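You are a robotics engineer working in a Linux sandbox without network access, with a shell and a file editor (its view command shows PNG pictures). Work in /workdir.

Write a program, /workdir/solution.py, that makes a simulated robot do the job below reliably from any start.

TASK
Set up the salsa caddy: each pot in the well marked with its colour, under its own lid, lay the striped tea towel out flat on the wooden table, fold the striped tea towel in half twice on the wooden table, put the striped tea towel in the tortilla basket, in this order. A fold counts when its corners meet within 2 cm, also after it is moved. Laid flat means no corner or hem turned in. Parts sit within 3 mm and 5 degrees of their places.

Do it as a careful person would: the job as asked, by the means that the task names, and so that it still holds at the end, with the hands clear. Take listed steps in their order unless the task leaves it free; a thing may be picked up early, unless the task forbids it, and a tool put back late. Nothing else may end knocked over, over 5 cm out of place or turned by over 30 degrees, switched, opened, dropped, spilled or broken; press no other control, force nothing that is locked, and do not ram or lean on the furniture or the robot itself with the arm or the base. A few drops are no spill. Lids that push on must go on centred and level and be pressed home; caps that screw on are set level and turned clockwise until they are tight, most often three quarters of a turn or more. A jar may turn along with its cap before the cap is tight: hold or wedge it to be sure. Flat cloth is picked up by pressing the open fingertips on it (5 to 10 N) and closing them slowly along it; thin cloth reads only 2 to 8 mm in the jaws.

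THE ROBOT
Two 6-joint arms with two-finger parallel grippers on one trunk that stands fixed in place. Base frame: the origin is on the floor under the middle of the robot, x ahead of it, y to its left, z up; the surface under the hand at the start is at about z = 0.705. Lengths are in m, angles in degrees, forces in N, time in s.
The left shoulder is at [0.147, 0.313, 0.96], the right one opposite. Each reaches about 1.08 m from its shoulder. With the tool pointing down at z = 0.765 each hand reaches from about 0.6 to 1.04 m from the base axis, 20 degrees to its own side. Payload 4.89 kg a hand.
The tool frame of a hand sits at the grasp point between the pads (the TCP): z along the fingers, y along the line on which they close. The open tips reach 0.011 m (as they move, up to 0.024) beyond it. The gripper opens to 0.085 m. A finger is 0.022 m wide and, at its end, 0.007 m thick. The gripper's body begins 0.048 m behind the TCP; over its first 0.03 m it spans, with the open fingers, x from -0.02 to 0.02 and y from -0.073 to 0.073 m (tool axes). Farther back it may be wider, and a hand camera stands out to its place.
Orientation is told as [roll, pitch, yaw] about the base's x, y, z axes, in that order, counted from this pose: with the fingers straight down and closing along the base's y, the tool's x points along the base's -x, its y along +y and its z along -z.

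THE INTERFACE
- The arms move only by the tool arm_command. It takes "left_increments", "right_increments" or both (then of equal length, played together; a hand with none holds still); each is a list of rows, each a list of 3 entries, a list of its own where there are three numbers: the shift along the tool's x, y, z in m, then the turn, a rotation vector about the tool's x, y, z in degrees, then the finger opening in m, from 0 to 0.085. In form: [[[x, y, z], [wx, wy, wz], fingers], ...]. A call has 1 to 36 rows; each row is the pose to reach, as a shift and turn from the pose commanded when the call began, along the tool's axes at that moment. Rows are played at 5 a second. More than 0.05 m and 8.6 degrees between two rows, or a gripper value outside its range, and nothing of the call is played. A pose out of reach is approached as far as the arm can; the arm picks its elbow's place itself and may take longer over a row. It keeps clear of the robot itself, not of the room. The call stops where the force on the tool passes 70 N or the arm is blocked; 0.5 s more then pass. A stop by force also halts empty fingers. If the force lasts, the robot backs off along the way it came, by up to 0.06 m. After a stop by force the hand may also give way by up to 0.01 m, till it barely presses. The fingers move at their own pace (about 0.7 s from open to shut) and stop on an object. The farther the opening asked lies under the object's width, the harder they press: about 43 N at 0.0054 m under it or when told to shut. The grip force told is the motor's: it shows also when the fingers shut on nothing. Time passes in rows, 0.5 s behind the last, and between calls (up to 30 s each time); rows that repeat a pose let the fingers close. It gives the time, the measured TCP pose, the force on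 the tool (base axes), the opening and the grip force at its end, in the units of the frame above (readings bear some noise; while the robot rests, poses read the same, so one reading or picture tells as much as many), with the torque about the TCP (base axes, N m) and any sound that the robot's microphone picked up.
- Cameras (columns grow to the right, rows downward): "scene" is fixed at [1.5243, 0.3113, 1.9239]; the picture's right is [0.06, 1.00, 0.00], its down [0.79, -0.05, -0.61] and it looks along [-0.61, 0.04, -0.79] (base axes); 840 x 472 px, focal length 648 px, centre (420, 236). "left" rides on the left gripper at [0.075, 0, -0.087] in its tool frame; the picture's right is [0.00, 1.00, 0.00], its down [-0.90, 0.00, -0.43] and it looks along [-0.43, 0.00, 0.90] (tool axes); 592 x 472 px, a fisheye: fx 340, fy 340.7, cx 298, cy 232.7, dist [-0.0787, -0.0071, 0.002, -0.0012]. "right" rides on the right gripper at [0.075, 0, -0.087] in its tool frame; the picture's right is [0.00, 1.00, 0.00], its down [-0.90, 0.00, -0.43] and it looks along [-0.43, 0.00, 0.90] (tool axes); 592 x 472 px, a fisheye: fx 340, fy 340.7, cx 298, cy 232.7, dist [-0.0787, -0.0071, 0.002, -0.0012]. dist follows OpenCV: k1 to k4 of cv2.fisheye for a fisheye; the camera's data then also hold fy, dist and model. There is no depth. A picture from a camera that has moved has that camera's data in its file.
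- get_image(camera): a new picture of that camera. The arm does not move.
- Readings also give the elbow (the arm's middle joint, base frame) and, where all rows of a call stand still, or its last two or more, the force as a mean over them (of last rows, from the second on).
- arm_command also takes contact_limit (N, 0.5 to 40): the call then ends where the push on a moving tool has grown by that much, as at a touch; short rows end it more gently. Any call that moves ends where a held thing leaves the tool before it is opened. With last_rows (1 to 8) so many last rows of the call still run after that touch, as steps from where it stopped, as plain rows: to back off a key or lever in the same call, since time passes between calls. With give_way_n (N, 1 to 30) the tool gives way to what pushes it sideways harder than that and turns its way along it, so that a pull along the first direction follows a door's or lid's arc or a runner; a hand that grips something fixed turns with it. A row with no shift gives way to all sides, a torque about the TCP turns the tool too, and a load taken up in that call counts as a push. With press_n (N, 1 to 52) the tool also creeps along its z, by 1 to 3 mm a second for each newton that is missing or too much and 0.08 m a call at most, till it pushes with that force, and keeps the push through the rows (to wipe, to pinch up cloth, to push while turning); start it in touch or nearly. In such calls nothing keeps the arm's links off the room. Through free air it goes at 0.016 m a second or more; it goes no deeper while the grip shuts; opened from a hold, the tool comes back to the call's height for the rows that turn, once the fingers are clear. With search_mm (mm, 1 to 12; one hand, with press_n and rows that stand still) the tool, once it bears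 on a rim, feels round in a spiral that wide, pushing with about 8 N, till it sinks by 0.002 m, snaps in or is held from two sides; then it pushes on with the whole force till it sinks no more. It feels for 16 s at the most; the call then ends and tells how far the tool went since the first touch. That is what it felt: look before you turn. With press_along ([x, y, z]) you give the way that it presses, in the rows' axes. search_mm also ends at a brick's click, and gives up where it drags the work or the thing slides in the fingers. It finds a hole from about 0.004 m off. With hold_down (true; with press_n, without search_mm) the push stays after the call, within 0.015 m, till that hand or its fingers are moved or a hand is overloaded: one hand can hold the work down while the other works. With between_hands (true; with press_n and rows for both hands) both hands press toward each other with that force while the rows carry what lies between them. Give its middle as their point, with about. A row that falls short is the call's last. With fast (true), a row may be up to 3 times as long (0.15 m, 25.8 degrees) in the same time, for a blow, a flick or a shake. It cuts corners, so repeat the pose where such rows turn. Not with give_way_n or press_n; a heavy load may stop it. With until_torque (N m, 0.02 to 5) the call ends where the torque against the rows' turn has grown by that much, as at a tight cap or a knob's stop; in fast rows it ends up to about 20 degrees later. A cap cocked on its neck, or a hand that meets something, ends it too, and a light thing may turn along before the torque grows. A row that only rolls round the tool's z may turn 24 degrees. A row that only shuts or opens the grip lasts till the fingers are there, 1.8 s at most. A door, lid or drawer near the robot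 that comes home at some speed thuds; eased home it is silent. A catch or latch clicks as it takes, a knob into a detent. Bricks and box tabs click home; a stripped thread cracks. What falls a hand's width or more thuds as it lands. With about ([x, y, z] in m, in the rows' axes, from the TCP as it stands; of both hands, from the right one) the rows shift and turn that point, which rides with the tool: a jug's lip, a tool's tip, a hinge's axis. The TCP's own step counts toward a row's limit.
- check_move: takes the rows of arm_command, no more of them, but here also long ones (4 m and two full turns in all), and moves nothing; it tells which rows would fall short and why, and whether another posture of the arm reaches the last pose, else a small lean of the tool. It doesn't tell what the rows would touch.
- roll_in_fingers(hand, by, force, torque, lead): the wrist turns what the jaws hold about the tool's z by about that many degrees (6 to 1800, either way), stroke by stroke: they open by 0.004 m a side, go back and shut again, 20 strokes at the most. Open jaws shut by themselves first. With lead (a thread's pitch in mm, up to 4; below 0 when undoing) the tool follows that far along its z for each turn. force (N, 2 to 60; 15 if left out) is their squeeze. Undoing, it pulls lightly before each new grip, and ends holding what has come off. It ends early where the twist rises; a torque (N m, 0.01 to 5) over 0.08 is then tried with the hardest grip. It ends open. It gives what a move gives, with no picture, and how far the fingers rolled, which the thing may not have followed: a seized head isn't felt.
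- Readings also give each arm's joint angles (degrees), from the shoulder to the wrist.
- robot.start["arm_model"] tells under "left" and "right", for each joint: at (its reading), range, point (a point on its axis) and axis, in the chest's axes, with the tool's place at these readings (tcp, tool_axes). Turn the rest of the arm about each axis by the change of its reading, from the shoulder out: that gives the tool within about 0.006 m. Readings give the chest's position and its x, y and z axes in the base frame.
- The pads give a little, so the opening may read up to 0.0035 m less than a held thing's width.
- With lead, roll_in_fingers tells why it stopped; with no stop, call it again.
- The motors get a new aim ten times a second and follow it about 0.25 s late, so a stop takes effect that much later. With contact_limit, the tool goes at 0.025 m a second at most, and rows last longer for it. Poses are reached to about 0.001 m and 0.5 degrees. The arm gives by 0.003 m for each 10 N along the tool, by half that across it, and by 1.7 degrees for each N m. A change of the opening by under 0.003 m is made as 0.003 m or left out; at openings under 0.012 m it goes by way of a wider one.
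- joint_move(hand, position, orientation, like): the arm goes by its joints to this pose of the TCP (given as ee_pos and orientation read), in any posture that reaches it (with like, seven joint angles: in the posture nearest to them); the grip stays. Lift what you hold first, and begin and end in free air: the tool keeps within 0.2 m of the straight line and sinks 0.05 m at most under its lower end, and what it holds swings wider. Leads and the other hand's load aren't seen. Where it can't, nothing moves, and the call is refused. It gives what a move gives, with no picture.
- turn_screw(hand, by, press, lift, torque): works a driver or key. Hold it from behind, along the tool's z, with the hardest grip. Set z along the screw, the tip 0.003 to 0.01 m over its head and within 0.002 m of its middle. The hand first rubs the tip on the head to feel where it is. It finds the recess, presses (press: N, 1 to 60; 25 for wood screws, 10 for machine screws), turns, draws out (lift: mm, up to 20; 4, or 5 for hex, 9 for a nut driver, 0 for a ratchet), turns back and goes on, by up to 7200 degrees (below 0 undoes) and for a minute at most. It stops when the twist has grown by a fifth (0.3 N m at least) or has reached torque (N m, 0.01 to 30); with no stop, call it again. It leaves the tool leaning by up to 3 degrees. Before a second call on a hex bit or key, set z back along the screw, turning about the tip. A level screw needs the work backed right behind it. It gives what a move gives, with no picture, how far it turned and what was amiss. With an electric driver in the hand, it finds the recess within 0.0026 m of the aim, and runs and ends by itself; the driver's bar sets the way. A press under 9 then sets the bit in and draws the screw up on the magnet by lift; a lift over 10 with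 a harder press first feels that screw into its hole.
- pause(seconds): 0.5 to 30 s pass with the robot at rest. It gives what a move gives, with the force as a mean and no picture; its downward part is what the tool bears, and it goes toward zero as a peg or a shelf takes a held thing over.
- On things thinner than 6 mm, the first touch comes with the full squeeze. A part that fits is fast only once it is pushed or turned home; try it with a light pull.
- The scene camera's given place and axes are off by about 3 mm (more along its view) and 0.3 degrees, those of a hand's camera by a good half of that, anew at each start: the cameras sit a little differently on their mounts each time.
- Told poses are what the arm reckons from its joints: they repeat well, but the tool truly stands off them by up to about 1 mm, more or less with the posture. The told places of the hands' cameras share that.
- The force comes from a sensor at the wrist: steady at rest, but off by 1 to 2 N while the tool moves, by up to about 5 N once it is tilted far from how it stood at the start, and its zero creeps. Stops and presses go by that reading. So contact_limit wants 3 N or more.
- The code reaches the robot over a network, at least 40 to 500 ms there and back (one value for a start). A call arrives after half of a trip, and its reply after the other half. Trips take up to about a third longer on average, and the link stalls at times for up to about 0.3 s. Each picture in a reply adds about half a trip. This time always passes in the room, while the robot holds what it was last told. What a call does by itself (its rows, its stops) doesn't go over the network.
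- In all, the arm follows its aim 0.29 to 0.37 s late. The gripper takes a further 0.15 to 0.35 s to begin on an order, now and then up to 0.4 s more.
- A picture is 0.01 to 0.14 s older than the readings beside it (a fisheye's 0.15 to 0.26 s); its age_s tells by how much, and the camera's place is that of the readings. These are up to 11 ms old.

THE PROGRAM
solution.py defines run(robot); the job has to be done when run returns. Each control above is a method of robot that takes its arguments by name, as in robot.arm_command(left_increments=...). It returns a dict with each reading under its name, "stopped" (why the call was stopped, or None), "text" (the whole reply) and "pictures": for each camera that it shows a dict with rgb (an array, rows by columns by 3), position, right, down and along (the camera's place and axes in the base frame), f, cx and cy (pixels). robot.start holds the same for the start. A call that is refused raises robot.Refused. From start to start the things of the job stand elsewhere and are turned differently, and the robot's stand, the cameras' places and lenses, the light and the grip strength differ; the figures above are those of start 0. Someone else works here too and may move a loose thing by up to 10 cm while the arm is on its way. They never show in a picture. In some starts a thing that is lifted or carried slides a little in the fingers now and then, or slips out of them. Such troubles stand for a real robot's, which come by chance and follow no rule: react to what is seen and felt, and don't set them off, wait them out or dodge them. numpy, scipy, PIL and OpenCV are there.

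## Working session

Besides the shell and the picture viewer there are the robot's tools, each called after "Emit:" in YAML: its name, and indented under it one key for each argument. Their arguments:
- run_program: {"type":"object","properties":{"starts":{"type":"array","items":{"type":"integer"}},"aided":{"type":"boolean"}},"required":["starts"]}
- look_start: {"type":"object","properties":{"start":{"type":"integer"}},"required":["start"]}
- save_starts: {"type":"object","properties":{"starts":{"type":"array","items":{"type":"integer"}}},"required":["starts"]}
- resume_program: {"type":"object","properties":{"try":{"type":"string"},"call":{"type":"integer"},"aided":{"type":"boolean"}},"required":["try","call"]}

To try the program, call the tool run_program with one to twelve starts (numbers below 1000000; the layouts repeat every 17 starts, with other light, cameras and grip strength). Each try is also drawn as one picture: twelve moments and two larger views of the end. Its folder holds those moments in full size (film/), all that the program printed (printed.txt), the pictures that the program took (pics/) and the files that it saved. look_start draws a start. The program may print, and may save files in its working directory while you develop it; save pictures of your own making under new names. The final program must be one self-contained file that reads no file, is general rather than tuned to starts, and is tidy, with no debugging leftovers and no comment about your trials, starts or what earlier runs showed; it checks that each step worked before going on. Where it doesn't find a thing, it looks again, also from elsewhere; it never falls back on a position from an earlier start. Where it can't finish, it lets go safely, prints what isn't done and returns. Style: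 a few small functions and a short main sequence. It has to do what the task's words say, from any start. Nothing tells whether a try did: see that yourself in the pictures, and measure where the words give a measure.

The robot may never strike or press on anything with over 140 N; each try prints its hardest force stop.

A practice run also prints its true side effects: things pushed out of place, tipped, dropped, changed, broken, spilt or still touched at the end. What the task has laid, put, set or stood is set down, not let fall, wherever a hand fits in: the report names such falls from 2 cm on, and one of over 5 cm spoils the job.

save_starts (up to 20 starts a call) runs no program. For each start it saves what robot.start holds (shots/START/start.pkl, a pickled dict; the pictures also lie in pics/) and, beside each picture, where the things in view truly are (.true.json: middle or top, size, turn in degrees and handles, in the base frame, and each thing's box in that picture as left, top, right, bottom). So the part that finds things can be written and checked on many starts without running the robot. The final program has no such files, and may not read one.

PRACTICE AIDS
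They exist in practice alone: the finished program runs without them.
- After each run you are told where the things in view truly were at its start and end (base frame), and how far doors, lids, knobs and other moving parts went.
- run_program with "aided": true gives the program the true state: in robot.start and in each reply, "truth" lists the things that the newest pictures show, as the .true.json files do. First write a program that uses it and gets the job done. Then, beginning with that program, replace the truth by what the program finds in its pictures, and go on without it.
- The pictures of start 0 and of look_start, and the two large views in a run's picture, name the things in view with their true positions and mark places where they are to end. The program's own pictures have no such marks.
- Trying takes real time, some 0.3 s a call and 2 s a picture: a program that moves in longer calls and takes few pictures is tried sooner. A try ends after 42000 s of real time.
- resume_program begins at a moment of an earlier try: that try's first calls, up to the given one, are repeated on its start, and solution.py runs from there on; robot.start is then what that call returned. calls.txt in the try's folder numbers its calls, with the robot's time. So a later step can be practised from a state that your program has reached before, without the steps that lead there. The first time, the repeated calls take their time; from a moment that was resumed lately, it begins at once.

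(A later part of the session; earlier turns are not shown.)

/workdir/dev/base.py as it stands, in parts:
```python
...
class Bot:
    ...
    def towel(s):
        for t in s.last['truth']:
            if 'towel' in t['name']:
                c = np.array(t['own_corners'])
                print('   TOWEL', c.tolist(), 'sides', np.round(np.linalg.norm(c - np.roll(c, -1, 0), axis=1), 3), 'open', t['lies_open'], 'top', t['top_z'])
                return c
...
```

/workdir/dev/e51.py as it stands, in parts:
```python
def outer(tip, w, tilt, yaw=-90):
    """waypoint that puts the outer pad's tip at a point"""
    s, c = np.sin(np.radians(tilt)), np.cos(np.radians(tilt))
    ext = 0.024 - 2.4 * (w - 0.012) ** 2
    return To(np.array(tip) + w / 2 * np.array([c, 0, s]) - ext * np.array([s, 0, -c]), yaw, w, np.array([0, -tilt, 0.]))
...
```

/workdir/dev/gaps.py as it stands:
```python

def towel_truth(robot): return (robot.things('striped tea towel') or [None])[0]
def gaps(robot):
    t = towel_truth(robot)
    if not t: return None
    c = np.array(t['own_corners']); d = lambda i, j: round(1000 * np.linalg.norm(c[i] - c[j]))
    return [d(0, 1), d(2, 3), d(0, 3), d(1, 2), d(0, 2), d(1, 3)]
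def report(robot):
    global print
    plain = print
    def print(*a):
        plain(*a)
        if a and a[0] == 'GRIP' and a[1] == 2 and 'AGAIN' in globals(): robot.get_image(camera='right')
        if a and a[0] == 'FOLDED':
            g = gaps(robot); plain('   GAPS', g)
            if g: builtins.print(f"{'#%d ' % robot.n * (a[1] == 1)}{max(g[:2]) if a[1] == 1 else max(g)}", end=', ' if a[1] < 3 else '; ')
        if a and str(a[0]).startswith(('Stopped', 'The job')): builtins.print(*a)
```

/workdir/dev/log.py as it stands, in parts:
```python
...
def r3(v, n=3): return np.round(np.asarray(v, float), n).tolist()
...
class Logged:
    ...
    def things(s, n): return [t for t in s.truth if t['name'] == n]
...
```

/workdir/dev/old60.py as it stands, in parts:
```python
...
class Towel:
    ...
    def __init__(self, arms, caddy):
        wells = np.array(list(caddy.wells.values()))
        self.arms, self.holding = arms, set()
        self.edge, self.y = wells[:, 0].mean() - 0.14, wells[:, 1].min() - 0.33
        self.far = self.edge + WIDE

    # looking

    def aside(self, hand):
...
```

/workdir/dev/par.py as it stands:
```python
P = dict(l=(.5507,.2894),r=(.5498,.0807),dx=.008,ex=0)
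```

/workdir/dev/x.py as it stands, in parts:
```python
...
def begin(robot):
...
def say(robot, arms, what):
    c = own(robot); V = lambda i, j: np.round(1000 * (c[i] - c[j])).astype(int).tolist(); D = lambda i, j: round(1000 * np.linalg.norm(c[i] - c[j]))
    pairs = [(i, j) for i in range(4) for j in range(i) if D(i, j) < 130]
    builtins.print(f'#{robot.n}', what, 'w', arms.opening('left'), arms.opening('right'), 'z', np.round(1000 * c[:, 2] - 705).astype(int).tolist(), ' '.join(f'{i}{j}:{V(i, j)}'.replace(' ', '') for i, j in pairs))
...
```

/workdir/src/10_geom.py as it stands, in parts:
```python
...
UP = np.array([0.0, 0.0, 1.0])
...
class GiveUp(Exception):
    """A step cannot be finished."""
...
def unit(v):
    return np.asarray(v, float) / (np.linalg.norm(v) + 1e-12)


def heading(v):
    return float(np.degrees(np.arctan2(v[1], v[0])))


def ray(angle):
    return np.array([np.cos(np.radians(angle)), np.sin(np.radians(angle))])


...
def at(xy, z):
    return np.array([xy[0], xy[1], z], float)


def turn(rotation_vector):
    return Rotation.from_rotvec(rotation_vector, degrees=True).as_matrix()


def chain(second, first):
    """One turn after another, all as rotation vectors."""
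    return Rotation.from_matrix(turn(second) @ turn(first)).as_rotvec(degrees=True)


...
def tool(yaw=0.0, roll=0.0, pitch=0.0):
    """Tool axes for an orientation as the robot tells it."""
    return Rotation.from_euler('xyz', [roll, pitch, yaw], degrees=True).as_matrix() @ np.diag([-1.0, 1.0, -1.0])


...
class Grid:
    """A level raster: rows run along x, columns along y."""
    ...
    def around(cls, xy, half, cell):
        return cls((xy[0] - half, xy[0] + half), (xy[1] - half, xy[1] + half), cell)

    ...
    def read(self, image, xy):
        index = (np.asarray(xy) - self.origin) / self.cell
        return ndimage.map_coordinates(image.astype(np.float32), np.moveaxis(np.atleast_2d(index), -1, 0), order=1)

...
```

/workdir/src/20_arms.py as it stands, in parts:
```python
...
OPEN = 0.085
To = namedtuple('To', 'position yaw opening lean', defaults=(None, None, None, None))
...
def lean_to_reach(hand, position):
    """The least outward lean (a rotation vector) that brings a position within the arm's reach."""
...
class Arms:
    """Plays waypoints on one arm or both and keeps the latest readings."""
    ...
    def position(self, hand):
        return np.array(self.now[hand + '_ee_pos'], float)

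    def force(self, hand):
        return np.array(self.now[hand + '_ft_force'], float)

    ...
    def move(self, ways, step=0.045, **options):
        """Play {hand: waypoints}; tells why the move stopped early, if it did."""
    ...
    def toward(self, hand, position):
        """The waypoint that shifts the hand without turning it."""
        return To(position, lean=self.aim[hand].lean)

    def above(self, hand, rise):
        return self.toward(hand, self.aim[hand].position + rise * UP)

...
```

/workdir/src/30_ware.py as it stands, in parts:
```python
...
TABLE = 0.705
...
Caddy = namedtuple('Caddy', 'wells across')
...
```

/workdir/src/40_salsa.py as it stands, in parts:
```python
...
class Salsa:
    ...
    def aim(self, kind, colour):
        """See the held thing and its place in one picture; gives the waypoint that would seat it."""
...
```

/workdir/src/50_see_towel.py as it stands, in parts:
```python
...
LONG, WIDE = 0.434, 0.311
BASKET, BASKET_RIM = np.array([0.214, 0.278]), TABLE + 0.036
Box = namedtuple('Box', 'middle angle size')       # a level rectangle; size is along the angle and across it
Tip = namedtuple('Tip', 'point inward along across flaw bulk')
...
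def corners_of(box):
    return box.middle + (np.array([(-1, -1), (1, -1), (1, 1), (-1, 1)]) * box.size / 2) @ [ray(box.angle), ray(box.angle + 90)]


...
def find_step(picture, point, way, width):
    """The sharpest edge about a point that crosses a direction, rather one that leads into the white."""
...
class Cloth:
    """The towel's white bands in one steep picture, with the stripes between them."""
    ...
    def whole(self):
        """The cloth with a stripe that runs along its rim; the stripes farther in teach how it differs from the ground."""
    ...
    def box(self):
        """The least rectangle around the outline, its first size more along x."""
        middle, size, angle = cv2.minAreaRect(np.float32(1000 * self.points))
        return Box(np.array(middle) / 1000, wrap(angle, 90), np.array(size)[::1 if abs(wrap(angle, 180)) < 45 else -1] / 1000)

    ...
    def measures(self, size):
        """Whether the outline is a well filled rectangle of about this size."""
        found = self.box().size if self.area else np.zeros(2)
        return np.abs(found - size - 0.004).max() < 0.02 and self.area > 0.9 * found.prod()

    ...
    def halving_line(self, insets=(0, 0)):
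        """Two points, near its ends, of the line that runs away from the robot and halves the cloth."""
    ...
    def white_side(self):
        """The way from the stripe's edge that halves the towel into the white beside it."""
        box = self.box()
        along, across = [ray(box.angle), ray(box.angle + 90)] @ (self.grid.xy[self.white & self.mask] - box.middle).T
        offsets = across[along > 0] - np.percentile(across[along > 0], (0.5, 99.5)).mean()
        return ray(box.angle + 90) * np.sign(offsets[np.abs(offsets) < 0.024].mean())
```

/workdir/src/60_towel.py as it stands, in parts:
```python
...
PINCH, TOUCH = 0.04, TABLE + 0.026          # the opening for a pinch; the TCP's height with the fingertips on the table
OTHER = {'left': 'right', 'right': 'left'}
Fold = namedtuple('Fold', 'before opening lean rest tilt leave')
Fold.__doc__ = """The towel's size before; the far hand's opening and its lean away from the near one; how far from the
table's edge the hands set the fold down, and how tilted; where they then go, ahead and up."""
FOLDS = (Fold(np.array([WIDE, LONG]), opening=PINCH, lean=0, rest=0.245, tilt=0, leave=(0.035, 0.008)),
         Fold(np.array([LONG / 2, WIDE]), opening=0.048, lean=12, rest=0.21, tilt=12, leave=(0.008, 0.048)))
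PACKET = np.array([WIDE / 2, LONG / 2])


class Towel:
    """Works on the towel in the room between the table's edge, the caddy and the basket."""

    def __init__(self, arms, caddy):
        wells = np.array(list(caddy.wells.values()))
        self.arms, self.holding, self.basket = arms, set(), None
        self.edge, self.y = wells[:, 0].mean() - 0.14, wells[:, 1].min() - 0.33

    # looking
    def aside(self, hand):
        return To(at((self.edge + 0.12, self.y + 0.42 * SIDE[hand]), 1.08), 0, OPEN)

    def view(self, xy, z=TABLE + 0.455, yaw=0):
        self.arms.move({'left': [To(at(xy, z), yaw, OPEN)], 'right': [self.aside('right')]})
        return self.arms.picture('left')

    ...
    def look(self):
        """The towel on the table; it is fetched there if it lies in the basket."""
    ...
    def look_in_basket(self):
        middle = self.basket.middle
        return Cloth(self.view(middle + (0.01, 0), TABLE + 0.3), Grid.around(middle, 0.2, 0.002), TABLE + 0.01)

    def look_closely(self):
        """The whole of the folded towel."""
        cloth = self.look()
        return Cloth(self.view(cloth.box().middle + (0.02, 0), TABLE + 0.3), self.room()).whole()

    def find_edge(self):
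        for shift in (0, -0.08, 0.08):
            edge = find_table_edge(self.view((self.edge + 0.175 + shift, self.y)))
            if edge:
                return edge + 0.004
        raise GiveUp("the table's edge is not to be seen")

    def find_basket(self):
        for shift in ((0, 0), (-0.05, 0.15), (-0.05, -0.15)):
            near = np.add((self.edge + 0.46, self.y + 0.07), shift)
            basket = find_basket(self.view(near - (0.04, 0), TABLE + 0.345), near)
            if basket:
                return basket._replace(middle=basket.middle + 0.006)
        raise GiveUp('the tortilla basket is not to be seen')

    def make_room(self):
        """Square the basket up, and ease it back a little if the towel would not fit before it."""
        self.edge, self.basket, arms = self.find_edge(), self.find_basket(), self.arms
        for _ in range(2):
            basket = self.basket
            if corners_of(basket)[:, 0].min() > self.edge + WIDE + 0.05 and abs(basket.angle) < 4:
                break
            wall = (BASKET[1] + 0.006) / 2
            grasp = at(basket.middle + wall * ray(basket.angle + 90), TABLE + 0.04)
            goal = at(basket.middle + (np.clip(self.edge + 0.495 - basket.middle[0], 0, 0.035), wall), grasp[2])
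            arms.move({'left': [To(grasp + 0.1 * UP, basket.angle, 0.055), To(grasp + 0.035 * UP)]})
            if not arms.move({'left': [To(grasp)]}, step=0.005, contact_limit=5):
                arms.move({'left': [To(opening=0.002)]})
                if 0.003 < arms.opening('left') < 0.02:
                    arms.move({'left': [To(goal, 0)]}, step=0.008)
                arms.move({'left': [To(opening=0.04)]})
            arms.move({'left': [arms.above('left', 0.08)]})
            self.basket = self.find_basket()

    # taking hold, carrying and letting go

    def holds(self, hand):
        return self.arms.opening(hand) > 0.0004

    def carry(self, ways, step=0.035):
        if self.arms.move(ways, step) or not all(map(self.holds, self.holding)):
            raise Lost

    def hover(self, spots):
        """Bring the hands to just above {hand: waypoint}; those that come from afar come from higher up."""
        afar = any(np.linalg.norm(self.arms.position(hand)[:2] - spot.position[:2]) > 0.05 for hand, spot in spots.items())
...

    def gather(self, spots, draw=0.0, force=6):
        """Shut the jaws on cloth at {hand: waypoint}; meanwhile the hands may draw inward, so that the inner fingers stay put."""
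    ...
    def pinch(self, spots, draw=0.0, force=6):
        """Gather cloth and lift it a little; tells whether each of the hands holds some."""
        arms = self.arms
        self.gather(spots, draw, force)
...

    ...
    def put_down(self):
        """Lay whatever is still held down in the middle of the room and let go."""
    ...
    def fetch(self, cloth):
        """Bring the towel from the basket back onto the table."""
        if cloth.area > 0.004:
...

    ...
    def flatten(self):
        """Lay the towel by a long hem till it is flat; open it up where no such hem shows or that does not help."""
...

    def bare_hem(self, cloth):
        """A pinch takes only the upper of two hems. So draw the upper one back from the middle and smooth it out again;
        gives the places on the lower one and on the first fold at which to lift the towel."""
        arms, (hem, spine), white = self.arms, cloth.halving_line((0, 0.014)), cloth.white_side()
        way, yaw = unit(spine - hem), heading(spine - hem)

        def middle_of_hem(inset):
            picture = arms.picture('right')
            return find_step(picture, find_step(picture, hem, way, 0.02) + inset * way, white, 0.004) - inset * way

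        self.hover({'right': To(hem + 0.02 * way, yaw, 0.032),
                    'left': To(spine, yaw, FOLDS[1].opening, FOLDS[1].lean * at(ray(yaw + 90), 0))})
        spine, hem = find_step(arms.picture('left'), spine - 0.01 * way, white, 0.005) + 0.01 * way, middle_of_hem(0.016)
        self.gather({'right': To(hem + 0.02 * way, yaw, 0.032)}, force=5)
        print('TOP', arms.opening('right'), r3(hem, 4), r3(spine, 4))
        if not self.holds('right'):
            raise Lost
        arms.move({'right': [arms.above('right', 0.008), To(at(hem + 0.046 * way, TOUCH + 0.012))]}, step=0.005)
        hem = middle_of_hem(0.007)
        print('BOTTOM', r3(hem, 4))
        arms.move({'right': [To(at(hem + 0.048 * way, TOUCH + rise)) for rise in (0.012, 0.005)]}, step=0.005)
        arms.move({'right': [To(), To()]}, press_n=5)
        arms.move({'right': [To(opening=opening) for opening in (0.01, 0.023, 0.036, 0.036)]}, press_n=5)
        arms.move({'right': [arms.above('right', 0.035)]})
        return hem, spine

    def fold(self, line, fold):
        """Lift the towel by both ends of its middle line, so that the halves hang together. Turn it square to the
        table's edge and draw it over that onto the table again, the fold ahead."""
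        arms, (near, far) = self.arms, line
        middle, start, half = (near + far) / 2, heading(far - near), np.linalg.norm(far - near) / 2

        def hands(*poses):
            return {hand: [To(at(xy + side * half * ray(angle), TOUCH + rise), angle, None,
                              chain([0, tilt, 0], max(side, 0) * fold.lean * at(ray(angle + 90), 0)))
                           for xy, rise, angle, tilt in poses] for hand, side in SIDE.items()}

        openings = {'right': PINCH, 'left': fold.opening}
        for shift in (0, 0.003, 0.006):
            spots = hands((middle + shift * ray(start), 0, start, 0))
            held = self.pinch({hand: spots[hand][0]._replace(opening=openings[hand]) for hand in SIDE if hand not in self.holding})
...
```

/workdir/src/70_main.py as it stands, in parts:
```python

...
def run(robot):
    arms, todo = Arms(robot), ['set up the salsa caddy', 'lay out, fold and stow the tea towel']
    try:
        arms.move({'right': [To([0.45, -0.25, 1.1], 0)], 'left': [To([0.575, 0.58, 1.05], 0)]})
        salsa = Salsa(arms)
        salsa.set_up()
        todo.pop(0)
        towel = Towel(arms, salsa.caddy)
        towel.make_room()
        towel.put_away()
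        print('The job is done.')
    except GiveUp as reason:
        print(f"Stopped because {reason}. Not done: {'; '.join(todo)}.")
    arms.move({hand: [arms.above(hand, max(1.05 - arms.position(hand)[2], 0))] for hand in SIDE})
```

```bash
cd /workdir && cp src/60_towel.py dev/old60d.py && python3 - <<'E'
s=open('src/60_towel.py').read()
def sub(a,b):
    global s
    assert s.count(a)==1,(s.count(a),a); s=s.replace(a,b)
def between(a,b,new):
    global s
    i=s.index(a); j=s.index(b,i) if b else len(s); s=s[:i]+new+s[j:]
between("Fold = namedtuple","PACKET =",'''Fold = namedtuple('Fold', 'before opening lean rest tilt leave')
Fold.__doc__ = """The towel's size before; the far hand's opening and its lean away from the near one; where the hands set
the fold down, from the middle of the table's edge, and how tilted; where they then go, ahead and up."""
FOLDS = (Fold(np.array([WIDE, LONG]), opening=PINCH, lean=0, rest=(0.245, 0), tilt=0, leave=(0.035, 0.008)),
         Fold(np.array([LONG / 2, WIDE]), opening=0.048, lean=12, rest=(0.19, -0.03), tilt=12, leave=(0.008, 0.048)))
''')
sub('''PACKET = np.array([WIDE / 2, LONG / 2])
''','''PACKET = np.array([WIDE / 2, LONG / 2])


def at_both_ends(fold, half, *poses, opening=None):
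    """Waypoints for the hands at the ends of a fold, from poses (middle, height, heading, tilt) of it."""
    return {hand: [To(at(xy + side * half * ray(angle), TOUCH + rise), angle, opening,
                      chain([0, tilt, 0], max(side, 0) * fold.lean * at(ray(angle + 90), 0)))
                   for xy, rise, angle, tilt in poses] for hand, side in SIDE.items()}
''')
sub('''        self.arms, self.holding, self.basket = arms, set(), None
        self.edge, self.y = wells[:, 0].mean() - 0.14, wells[:, 1].min() - 0.33
''','''        self.arms, self.holding = arms, set()
        self.edge, self.y = wells[:, 0].mean() - 0.14, wells[:, 1].min() - 0.33
        self.edge = self.find_edge()
        self.basket = self.find_basket(np.array([self.edge + 0.46, self.y + 0.07]))
        self.home = self.basket.middle
''')
sub('''        middle = self.basket.middle
        return Cloth(self.view(middle + (0.01, 0), TABLE + 0.3), Grid.around(middle, 0.2, 0.002), TABLE + 0.01)
''','''        middle = self.basket.middle
        return Cloth(self.view(middle + (0.01, 0), TABLE + 0.3), Grid.around(middle, 0.2, 0.002), TABLE + 0.01)
''')
between("    def find_basket(self):","    # taking hold",'''    def find_basket(self, near):
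        for shift in ((0, 0), (-0.05, 0.15), (-0.05, -0.15)):
            basket = find_basket(self.view(near + shift - (0.04, 0), TABLE + 0.345), near + shift)
            if basket:
                return basket._replace(middle=basket.middle + 0.002)
        raise GiveUp('the tortilla basket is not to be seen')

    # moving the basket

    def slide_basket(self, goal):
        """Take the basket by its left wall and slide it to a place, square to the table's edge."""
        arms, wall = self.arms, (BASKET[1] + 0.006) / 2
        for _ in range(5):
            middle, angle, _ = self.basket
            print('BASKET', r3(middle - goal), angle)
            if np.linalg.norm(middle - goal) < 0.012 and abs(angle) < 4:
                return
            grasp, end = at(middle + wall * ray(angle + 90), TABLE + 0.04), at(goal + (0, wall), TABLE + 0.04)
            lean = max(np.linalg.norm(lean_to_reach('left', position + 0.035 * UP)) for position in (grasp, end))
            arms.move({'left': [To(grasp + 0.1 * UP, angle, 0.045), To(grasp + 0.035 * UP, lean=lean * at(ray(angle - 90), 0))]})
            if not arms.move({'left': [arms.toward('left', grasp)]}, step=0.005, contact_limit=5):
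                arms.move({'left': [To(opening=0.002)]})
                if 0.003 < arms.opening('left') < 0.02:
                    arms.move({'left': [To(end, 0, lean=(0, -lean, 0))]}, step=0.012)
                    middle = goal
                arms.move({'left': [To(opening=0.03)]})
            arms.move({'left': [To(arms.aim['left'].position + 0.08 * UP)]})
            self.basket = self.find_basket(middle)
        raise GiveUp('the tortilla basket cannot be moved')

    def make_room(self):
        """Ease the basket back from its own place as far as the flat towel needs."""
        self.slide_basket(self.home + (np.clip(self.edge + 0.495 - self.home[0], 0, 0.035), 0))

''')
between("    def bare_hem(self, cloth):",None,'''    def bare_hem(self, cloth):
        """A pinch mostly takes only the upper of two hems. Then draw that one back from the middle and smooth it out again.
        Gives the places on the lower one and on the first fold at which to lift the towel."""
        arms, (hem, spine), white = self.arms, cloth.halving_line((0, 0.013)), cloth.white_side()
        way, yaw = unit(spine - hem), heading(spine - hem)

        def middle_of_hem(inset):
            picture = arms.picture('right')
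            return find_step(picture, find_step(picture, hem, way, 0.02) + inset * way, white, 0.004) - inset * way

        self.hover({'right': To(hem + 0.02 * way, yaw, 0.032),
                    'left': To(spine, yaw, FOLDS[1].opening, FOLDS[1].lean * at(ray(yaw + 90), 0))})
        spine, hem = find_step(arms.picture('left'), spine - 0.01 * way, white, 0.005) + 0.01 * way, middle_of_hem(0.016)
        self.gather({'right': To(hem + 0.02 * way, yaw, 0.032)}, force=5)
        print('TOP', arms.opening('right'), r3(hem, 4), r3(spine, 4))
        if not self.holds('right'):
            raise Lost
        if arms.opening('right') > 0.004:
            self.holding = {'right'}
            return hem + 0.02 * way, spine
        arms.move({'right': [arms.above('right', 0.008), To(at(hem + 0.047 * way, TOUCH + 0.012))]}, step=0.005)
        hem = middle_of_hem(0.007)
        print('BOTTOM', r3(hem, 4))
        arms.move({'right': [To(at(hem + 0.049 * way, TOUCH + rise)) for rise in (0.012, 0.005)]}, step=0.005)
        arms.move({'right': [To(), To()]}, press_n=5)
        arms.move({'right': [To(opening=opening) for opening in (0.01, 0.023, 0.036, 0.036)]}, press_n=5)
        arms.move({'right': [arms.above('right', 0.035)]})
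        return hem + 0.0015 * way, spine

    def fold(self, line, fold):
        """Lift the towel by both ends of its middle line, so that the halves hang together. Turn it square to the
        table's edge and draw it over that onto the table again, the fold ahead."""
        arms, (near, far) = self.arms, line
        middle, start, half = (near + far) / 2, heading(far - near), np.linalg.norm(far - near) / 2
        openings = {'right': PINCH, 'left': fold.opening}
        for shift in (0, 0.003, 0.006):
            spots = at_both_ends(fold, half, (middle + shift * ray(start), 0, start, 0))
            held = self.pinch({hand: spots[hand][0]._replace(opening=openings[hand]) for hand in SIDE if hand not in self.holding})
            print('GRIP', 1 + (fold is FOLDS[1]), arms.opening('right'), arms.opening('left'))
            if held:
                break
        else:
            raise Lost
        half = np.linalg.norm((arms.position('left') - arms.position('right'))[:2]) / 2
        high, rest = fold.before[1] / 2 + 0.035, np.add((self.edge, self.y), fold.rest)
        back = np.array([max(self.edge - 0.05, 0.3), rest[1]])
        aloft = [(middle + (back - middle) * share, high, start + (90 - start) * share, 0) for share in np.linspace(0, 1, 5)]
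        self.carry(at_both_ends(fold, half - 0.0015, *aloft, (back, 0.07, 90, 0)), 0.025)
        self.carry(at_both_ends(fold, half - 0.0005, ((self.edge + 0.03, rest[1]), 0.03, 90, 0),
                                (rest - (0.025, 0), 0.025, 90, fold.tilt), (rest, 0.008, 90, fold.tilt)), 0.02)
        arms.move({hand: [To(opening=0.02)] for hand in SIDE})
        arms.move(at_both_ends(fold, half, (rest + (fold.leave[0], 0), fold.leave[1], 90, fold.tilt)), step=0.012)
        self.rise()

    def fold_and_check(self, cloth, fold, after):
        """Make a fold, again if the pinch failed, and check the shape that it leaves."""
        for _ in range(3):
            try:
                self.fold(cloth.halving_line((0.016, 0.016)) if fold is FOLDS[0] else self.bare_hem(cloth), fold)
            except Lost:
                print('LOST IN FOLD')
                self.put_down()
            cloth = self.look_closely()
            print('FOLDED', 1 + (fold is FOLDS[1]), r3(cloth.box().size), r3(cloth.area / cloth.box().size.prod(), 2))
            if cloth.measures(after):
                return cloth
            if not cloth.measures(fold.before):
                break
        raise Lost

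    def take_again(self, cloth):
        """Take the ends of the last fold, which stand up a little, by their faces; lower where that fails."""
        arms, fold, angle = self.arms, FOLDS[1], cloth.box().angle + 90
        spine, back = cloth.halving_line()[1], ray(angle + 90)
        for rise in (0.008, 0.005, 0.002):
            def ways(*steps):
                return {hand: [at_both_ends(fold, 0.1, (spine + 0.008 * share * back, height, angle, fold.tilt),
                                            opening=0.045 * (1 - share))[hand][0] for share, height in steps]
                        for hand in SIDE if hand not in self.holding}
            self.carry(ways(*[(0, 0.12)] * (not self.holding), (0, 0.035)), 0.045)
            arms.move(ways((0, rise)), step=0.005, contact_limit=6)
            arms.move(ways(*[(share, rise) for share in (0.25, 0.5, 0.75, 1)]))
            self.holding = {hand for hand in SIDE if self.holds(hand)}
            print('AGAIN', rise, arms.opening('right'), arms.opening('left'))
            if len(self.holding) == 2:
                return
        raise Lost

    def stow(self, cloth):
        """Bring the basket up behind the folded towel, lift the fold over the rim and draw the rest in after it."""
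        self.slide_basket(cloth.halving_line()[1] + (0.165, 0))
        self.take_again(cloth)
        way = ((-0.16, 0.085, 0), (-0.07, 0.09, 0), (0.005, 0.05, -10), (0.04, 0.03, -17), (0.06, 0.014, -17))
        self.carry(at_both_ends(FOLDS[1], 0.099, *[(self.basket.middle + (x, 0), rise, 90, tilt) for x, rise, tilt in way]), 0.018)
        self.arms.move({hand: [To(opening=0.02)] for hand in SIDE})
        self.rise()
        cloth = self.look_in_basket().whole()
        print('FOLDED', 3, r3(cloth.box().size), r3(cloth.area / cloth.box().size.prod(), 2), r3(cloth.box().middle - self.basket.middle))
        if not cloth.measures(PACKET) or np.linalg.norm(cloth.box().middle - self.basket.middle) > 0.035:
            raise Lost

    def put_away(self):
        """Fold the flat towel twice and stow it; begin again from the flat towel whenever that goes wrong."""
        for _ in range(6):
            try:
                self.make_room()
                cloth = self.fold_and_check(self.flatten(), FOLDS[0], FOLDS[1].before)
                self.stow(self.fold_and_check(cloth, FOLDS[1], PACKET))
                return self.slide_basket(self.home)
            except Lost:
                print('LOST FOLD')
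                self.put_down()
        raise GiveUp('the towel is not folded and in the basket')
''')
open('src/60_towel.py','w').write(s)
m=open('src/70_main.py').read()
m=m.replace("""        towel = Towel(arms, salsa.caddy)
        towel.make_room()
        towel.put_away()
""","""        Towel(arms, salsa.caddy).put_away()
""")
open('src/70_main.py','w').write(m)
E
```

```text
(no output)
```

```bash
cd /workdir && python3 - <<'E'
s=open('src/60_towel.py').read()
def sub(a,b):
    global s
    assert s.count(a)==1,(s.count(a),a); s=s.replace(a,b)
sub("lean_to_reach('left', position + 0.035 * UP)","lean_to_reach('left', position + 0.1 * UP)")
sub("""[To(grasp + 0.1 * UP, angle, 0.045), To(grasp + 0.035 * UP, lean=lean * at(ray(angle - 90), 0))]""","""[To(grasp + rise * UP, angle, 0.045, lean * at(ray(angle - 90), 0)) for rise in (0.1, 0.03)]""")
sub("arms.move({'left': [To(arms.aim['left'].position + 0.08 * UP)]})","arms.move({'left': [arms.above('left', 0.08)]})")
sub("""        for _ in range(6):
            try:
                self.make_room()
""","""        self.make_room()
        for _ in range(6):
            try:
""")
sub("""                print('LOST FOLD')
                self.put_down()
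""","""                print('LOST FOLD')
                self.put_down()
                self.make_room()
""")
sub("self.view(middle + (0.01, 0), TABLE + 0.3)","self.view((min(middle[0] + 0.01, 0.83), middle[1]), TABLE + 0.3)")
i=s.index("    def take_again"); j=s.index("    def stow")
s=s[:i]+'''    def take_again(self, cloth):
        """Take the ends of the last fold, which stand up a little, by their faces; lower where that fails."""
        arms, fold, spine, angle = self.arms, FOLDS[1], cloth.halving_line()[1], cloth.box().angle

        def free_hands(inset, rise, opening):
            ways = at_both_ends(fold, 0.1, (spine - inset * ray(angle), rise, angle + 90, fold.tilt), opening=opening)
            return {hand: way for hand, way in ways.items() if hand not in self.holding}

        self.carry(free_hands(0, 0.12, 0.045), 0.045)
        for rise in (0.008, 0.005, 0.002):
            self.carry(free_hands(0, 0.035, 0.045))
            arms.move(free_hands(0, rise, 0.045), step=0.005, contact_limit=6)
            arms.move(free_hands(0.008, rise, 0), step=0.0021)
            self.holding = set(filter(self.holds, SIDE))
            print('AGAIN', rise, arms.opening('right'), arms.opening('left'))
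            if len(self.holding) == 2:
                return
        raise Lost

'''+s[j:]
open('src/60_towel.py','w').write(s)
E
cat > dev/obl.py <<'E'

def oblique(t, corner, views):
    arms = t.arms
    for k, (h, lam, d) in enumerate(views):
        lean = lam * at(ray(h - 90), 0); axes = turn(lean) @ tool(h)
        tcp = at(corner, TABLE + .005) - d * axes @ unit([-.36, 0, .93]) - axes @ (.075, 0, -.087)
        arms.move({'right': [To(tcp + .1 * UP, h, OPEN, lean)] * (k == 0) + [To(tcp, h, OPEN, lean)], 'left': [t.aside('left')]})
        arms.picture('right')
    arms.move({'right': [arms.above('right', .12), t.aside('right')]})
E
cat > dev/e56.py <<'E'
def run(robot):
    robot, arms, t = begin(robot); report(robot)
    cloth = t.look_closely(); say(robot, arms, 'start')
    oblique(t, corners_of(cloth.box())[0] + (.03, .01), ((90, 25, .2), (90, 38, .22), (50, 30, .2), (10, 30, .2)))
    t.stow(cloth); say(robot, arms, 'stowed')
    t.slide_basket(t.home - (.034, -.005)); say(robot, arms, f"home {robot.things('tortilla basket')}")
E
cat > x.sh <<'E'
#!/bin/bash
# x.sh eNN "dict args"
echo "P = dict($2)" > dev/par.py; python3 build.py dev/log.py dev/x.py dev/gaps.py dev/obl.py dev/par.py dev/$1.py
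E
cat > dev/reach.py <<'E'

def run(robot):
    arms = Arms(robot)
    class Fake:
        def __init__(s, c, w, l): s.c = np.array(c); s.w, s.l = w, l; s.area = 1; s.points = s.c[None]
        def box(s): return Box(s.c, 0, np.array([s.w, s.l]))
        def whole(s): return s
        def measures(s, *a): return True
        def white_side(s): return ray(90)
        def stripes(s, xy): return 90
        def halving_line(s, inset=0): return s.c + np.outer((-1, 1), ray(0)) * (s.w / 2 - np.array(inset))[..., None]
        def pinch_spot(s, p, angles, m): return p + .02 * unit(s.c - p), angles[0]
        def tips(s): return [Tip(s.c + d, -unit(d), 0, 0, 1, .2) for d in ((.14, .2), (-.14, -.2), (.14, -.2), (-.14, .2))]
    global Cloth, find_step, find_basket, find_table_edge
    find_step = lambda picture, point, *a: point
    Towel.holds = lambda s, h: arms.aim[h].opening < .001
    opening = arms.opening; arms.opening = lambda h: max(opening(h), .0035)
    for ex, yc, bx, by in ((.486, .169, .944, .252), (.486, .12, .961, .187), (.436, .22, .924, .313), (.386, .27, .87, .339), (.336, .12, .79, .19)):
        print('layout', ex, yc)
        find_table_edge = lambda p: ex; find_basket = lambda p, near: Box(np.array([bx, by]), 5, BASKET)
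        t = Towel(arms, Caddy({'red': np.array([ex + .14, yc + .33])}, ray(0)))
        find_basket = lambda p, near: Box(near, 0, BASKET); t.make_room()
        f = Fake((ex + .16, yc), WIDE, LONG); Cloth = lambda *a: f
        def go(name, *a):
            print('  ', name)
            try: t.look(); getattr(t, name)(*a)
            except Lost: print('   lost'); t.put_down()
        f.pinch_spot = lambda p, angles, m: (p + .02 * unit(f.c - p), angles[0]); go('open_up', f, 0)
        go('fold', f.halving_line(.016), FOLDS[0]); f = Fake((ex + .16, yc), LONG / 2, WIDE); go('fold', t.bare_hem(f), FOLDS[1]); f = Fake((ex + .123, yc - .025), *PACKET)
        if 'oblique' in globals(): oblique(t, corners_of(f.box())[0] + (.03, .01), ((90, 25, .2), (90, 38, .22), (50, 30, .2), (10, 30, .2)))
        go('stow', f); t.make_room()
        t.look_in_basket(); f.c = t.basket.middle; print('   fetch'); t.fetch(f); t.slide_basket(t.home)
def r3(v, n=3): return ''
E
python3 build.py dev/obl.py dev/reach.py && python3 mock.py 0 | grep -v "GRIP\|TOP\|BOTT\|SPAN\|TAIL\|AGAIN\|BASKET\|FOLDED"
```

```text
layout 0.486 0.169
   open_up
   fold
   fold
   stow
   lost
   fetch
layout 0.486 0.12
   open_up
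   fold
   fold
   stow
   lost
   fetch
layout 0.436 0.22
   open_up
   fold
   fold
   stow
   lost
   fetch
layout 0.386 0.27
   open_up
   fold
   fold
   stow
   lost
   fetch
layout 0.336 0.12
   open_up
   fold
   fold
   stow
   lost
   fetch
ok, t 1035
```

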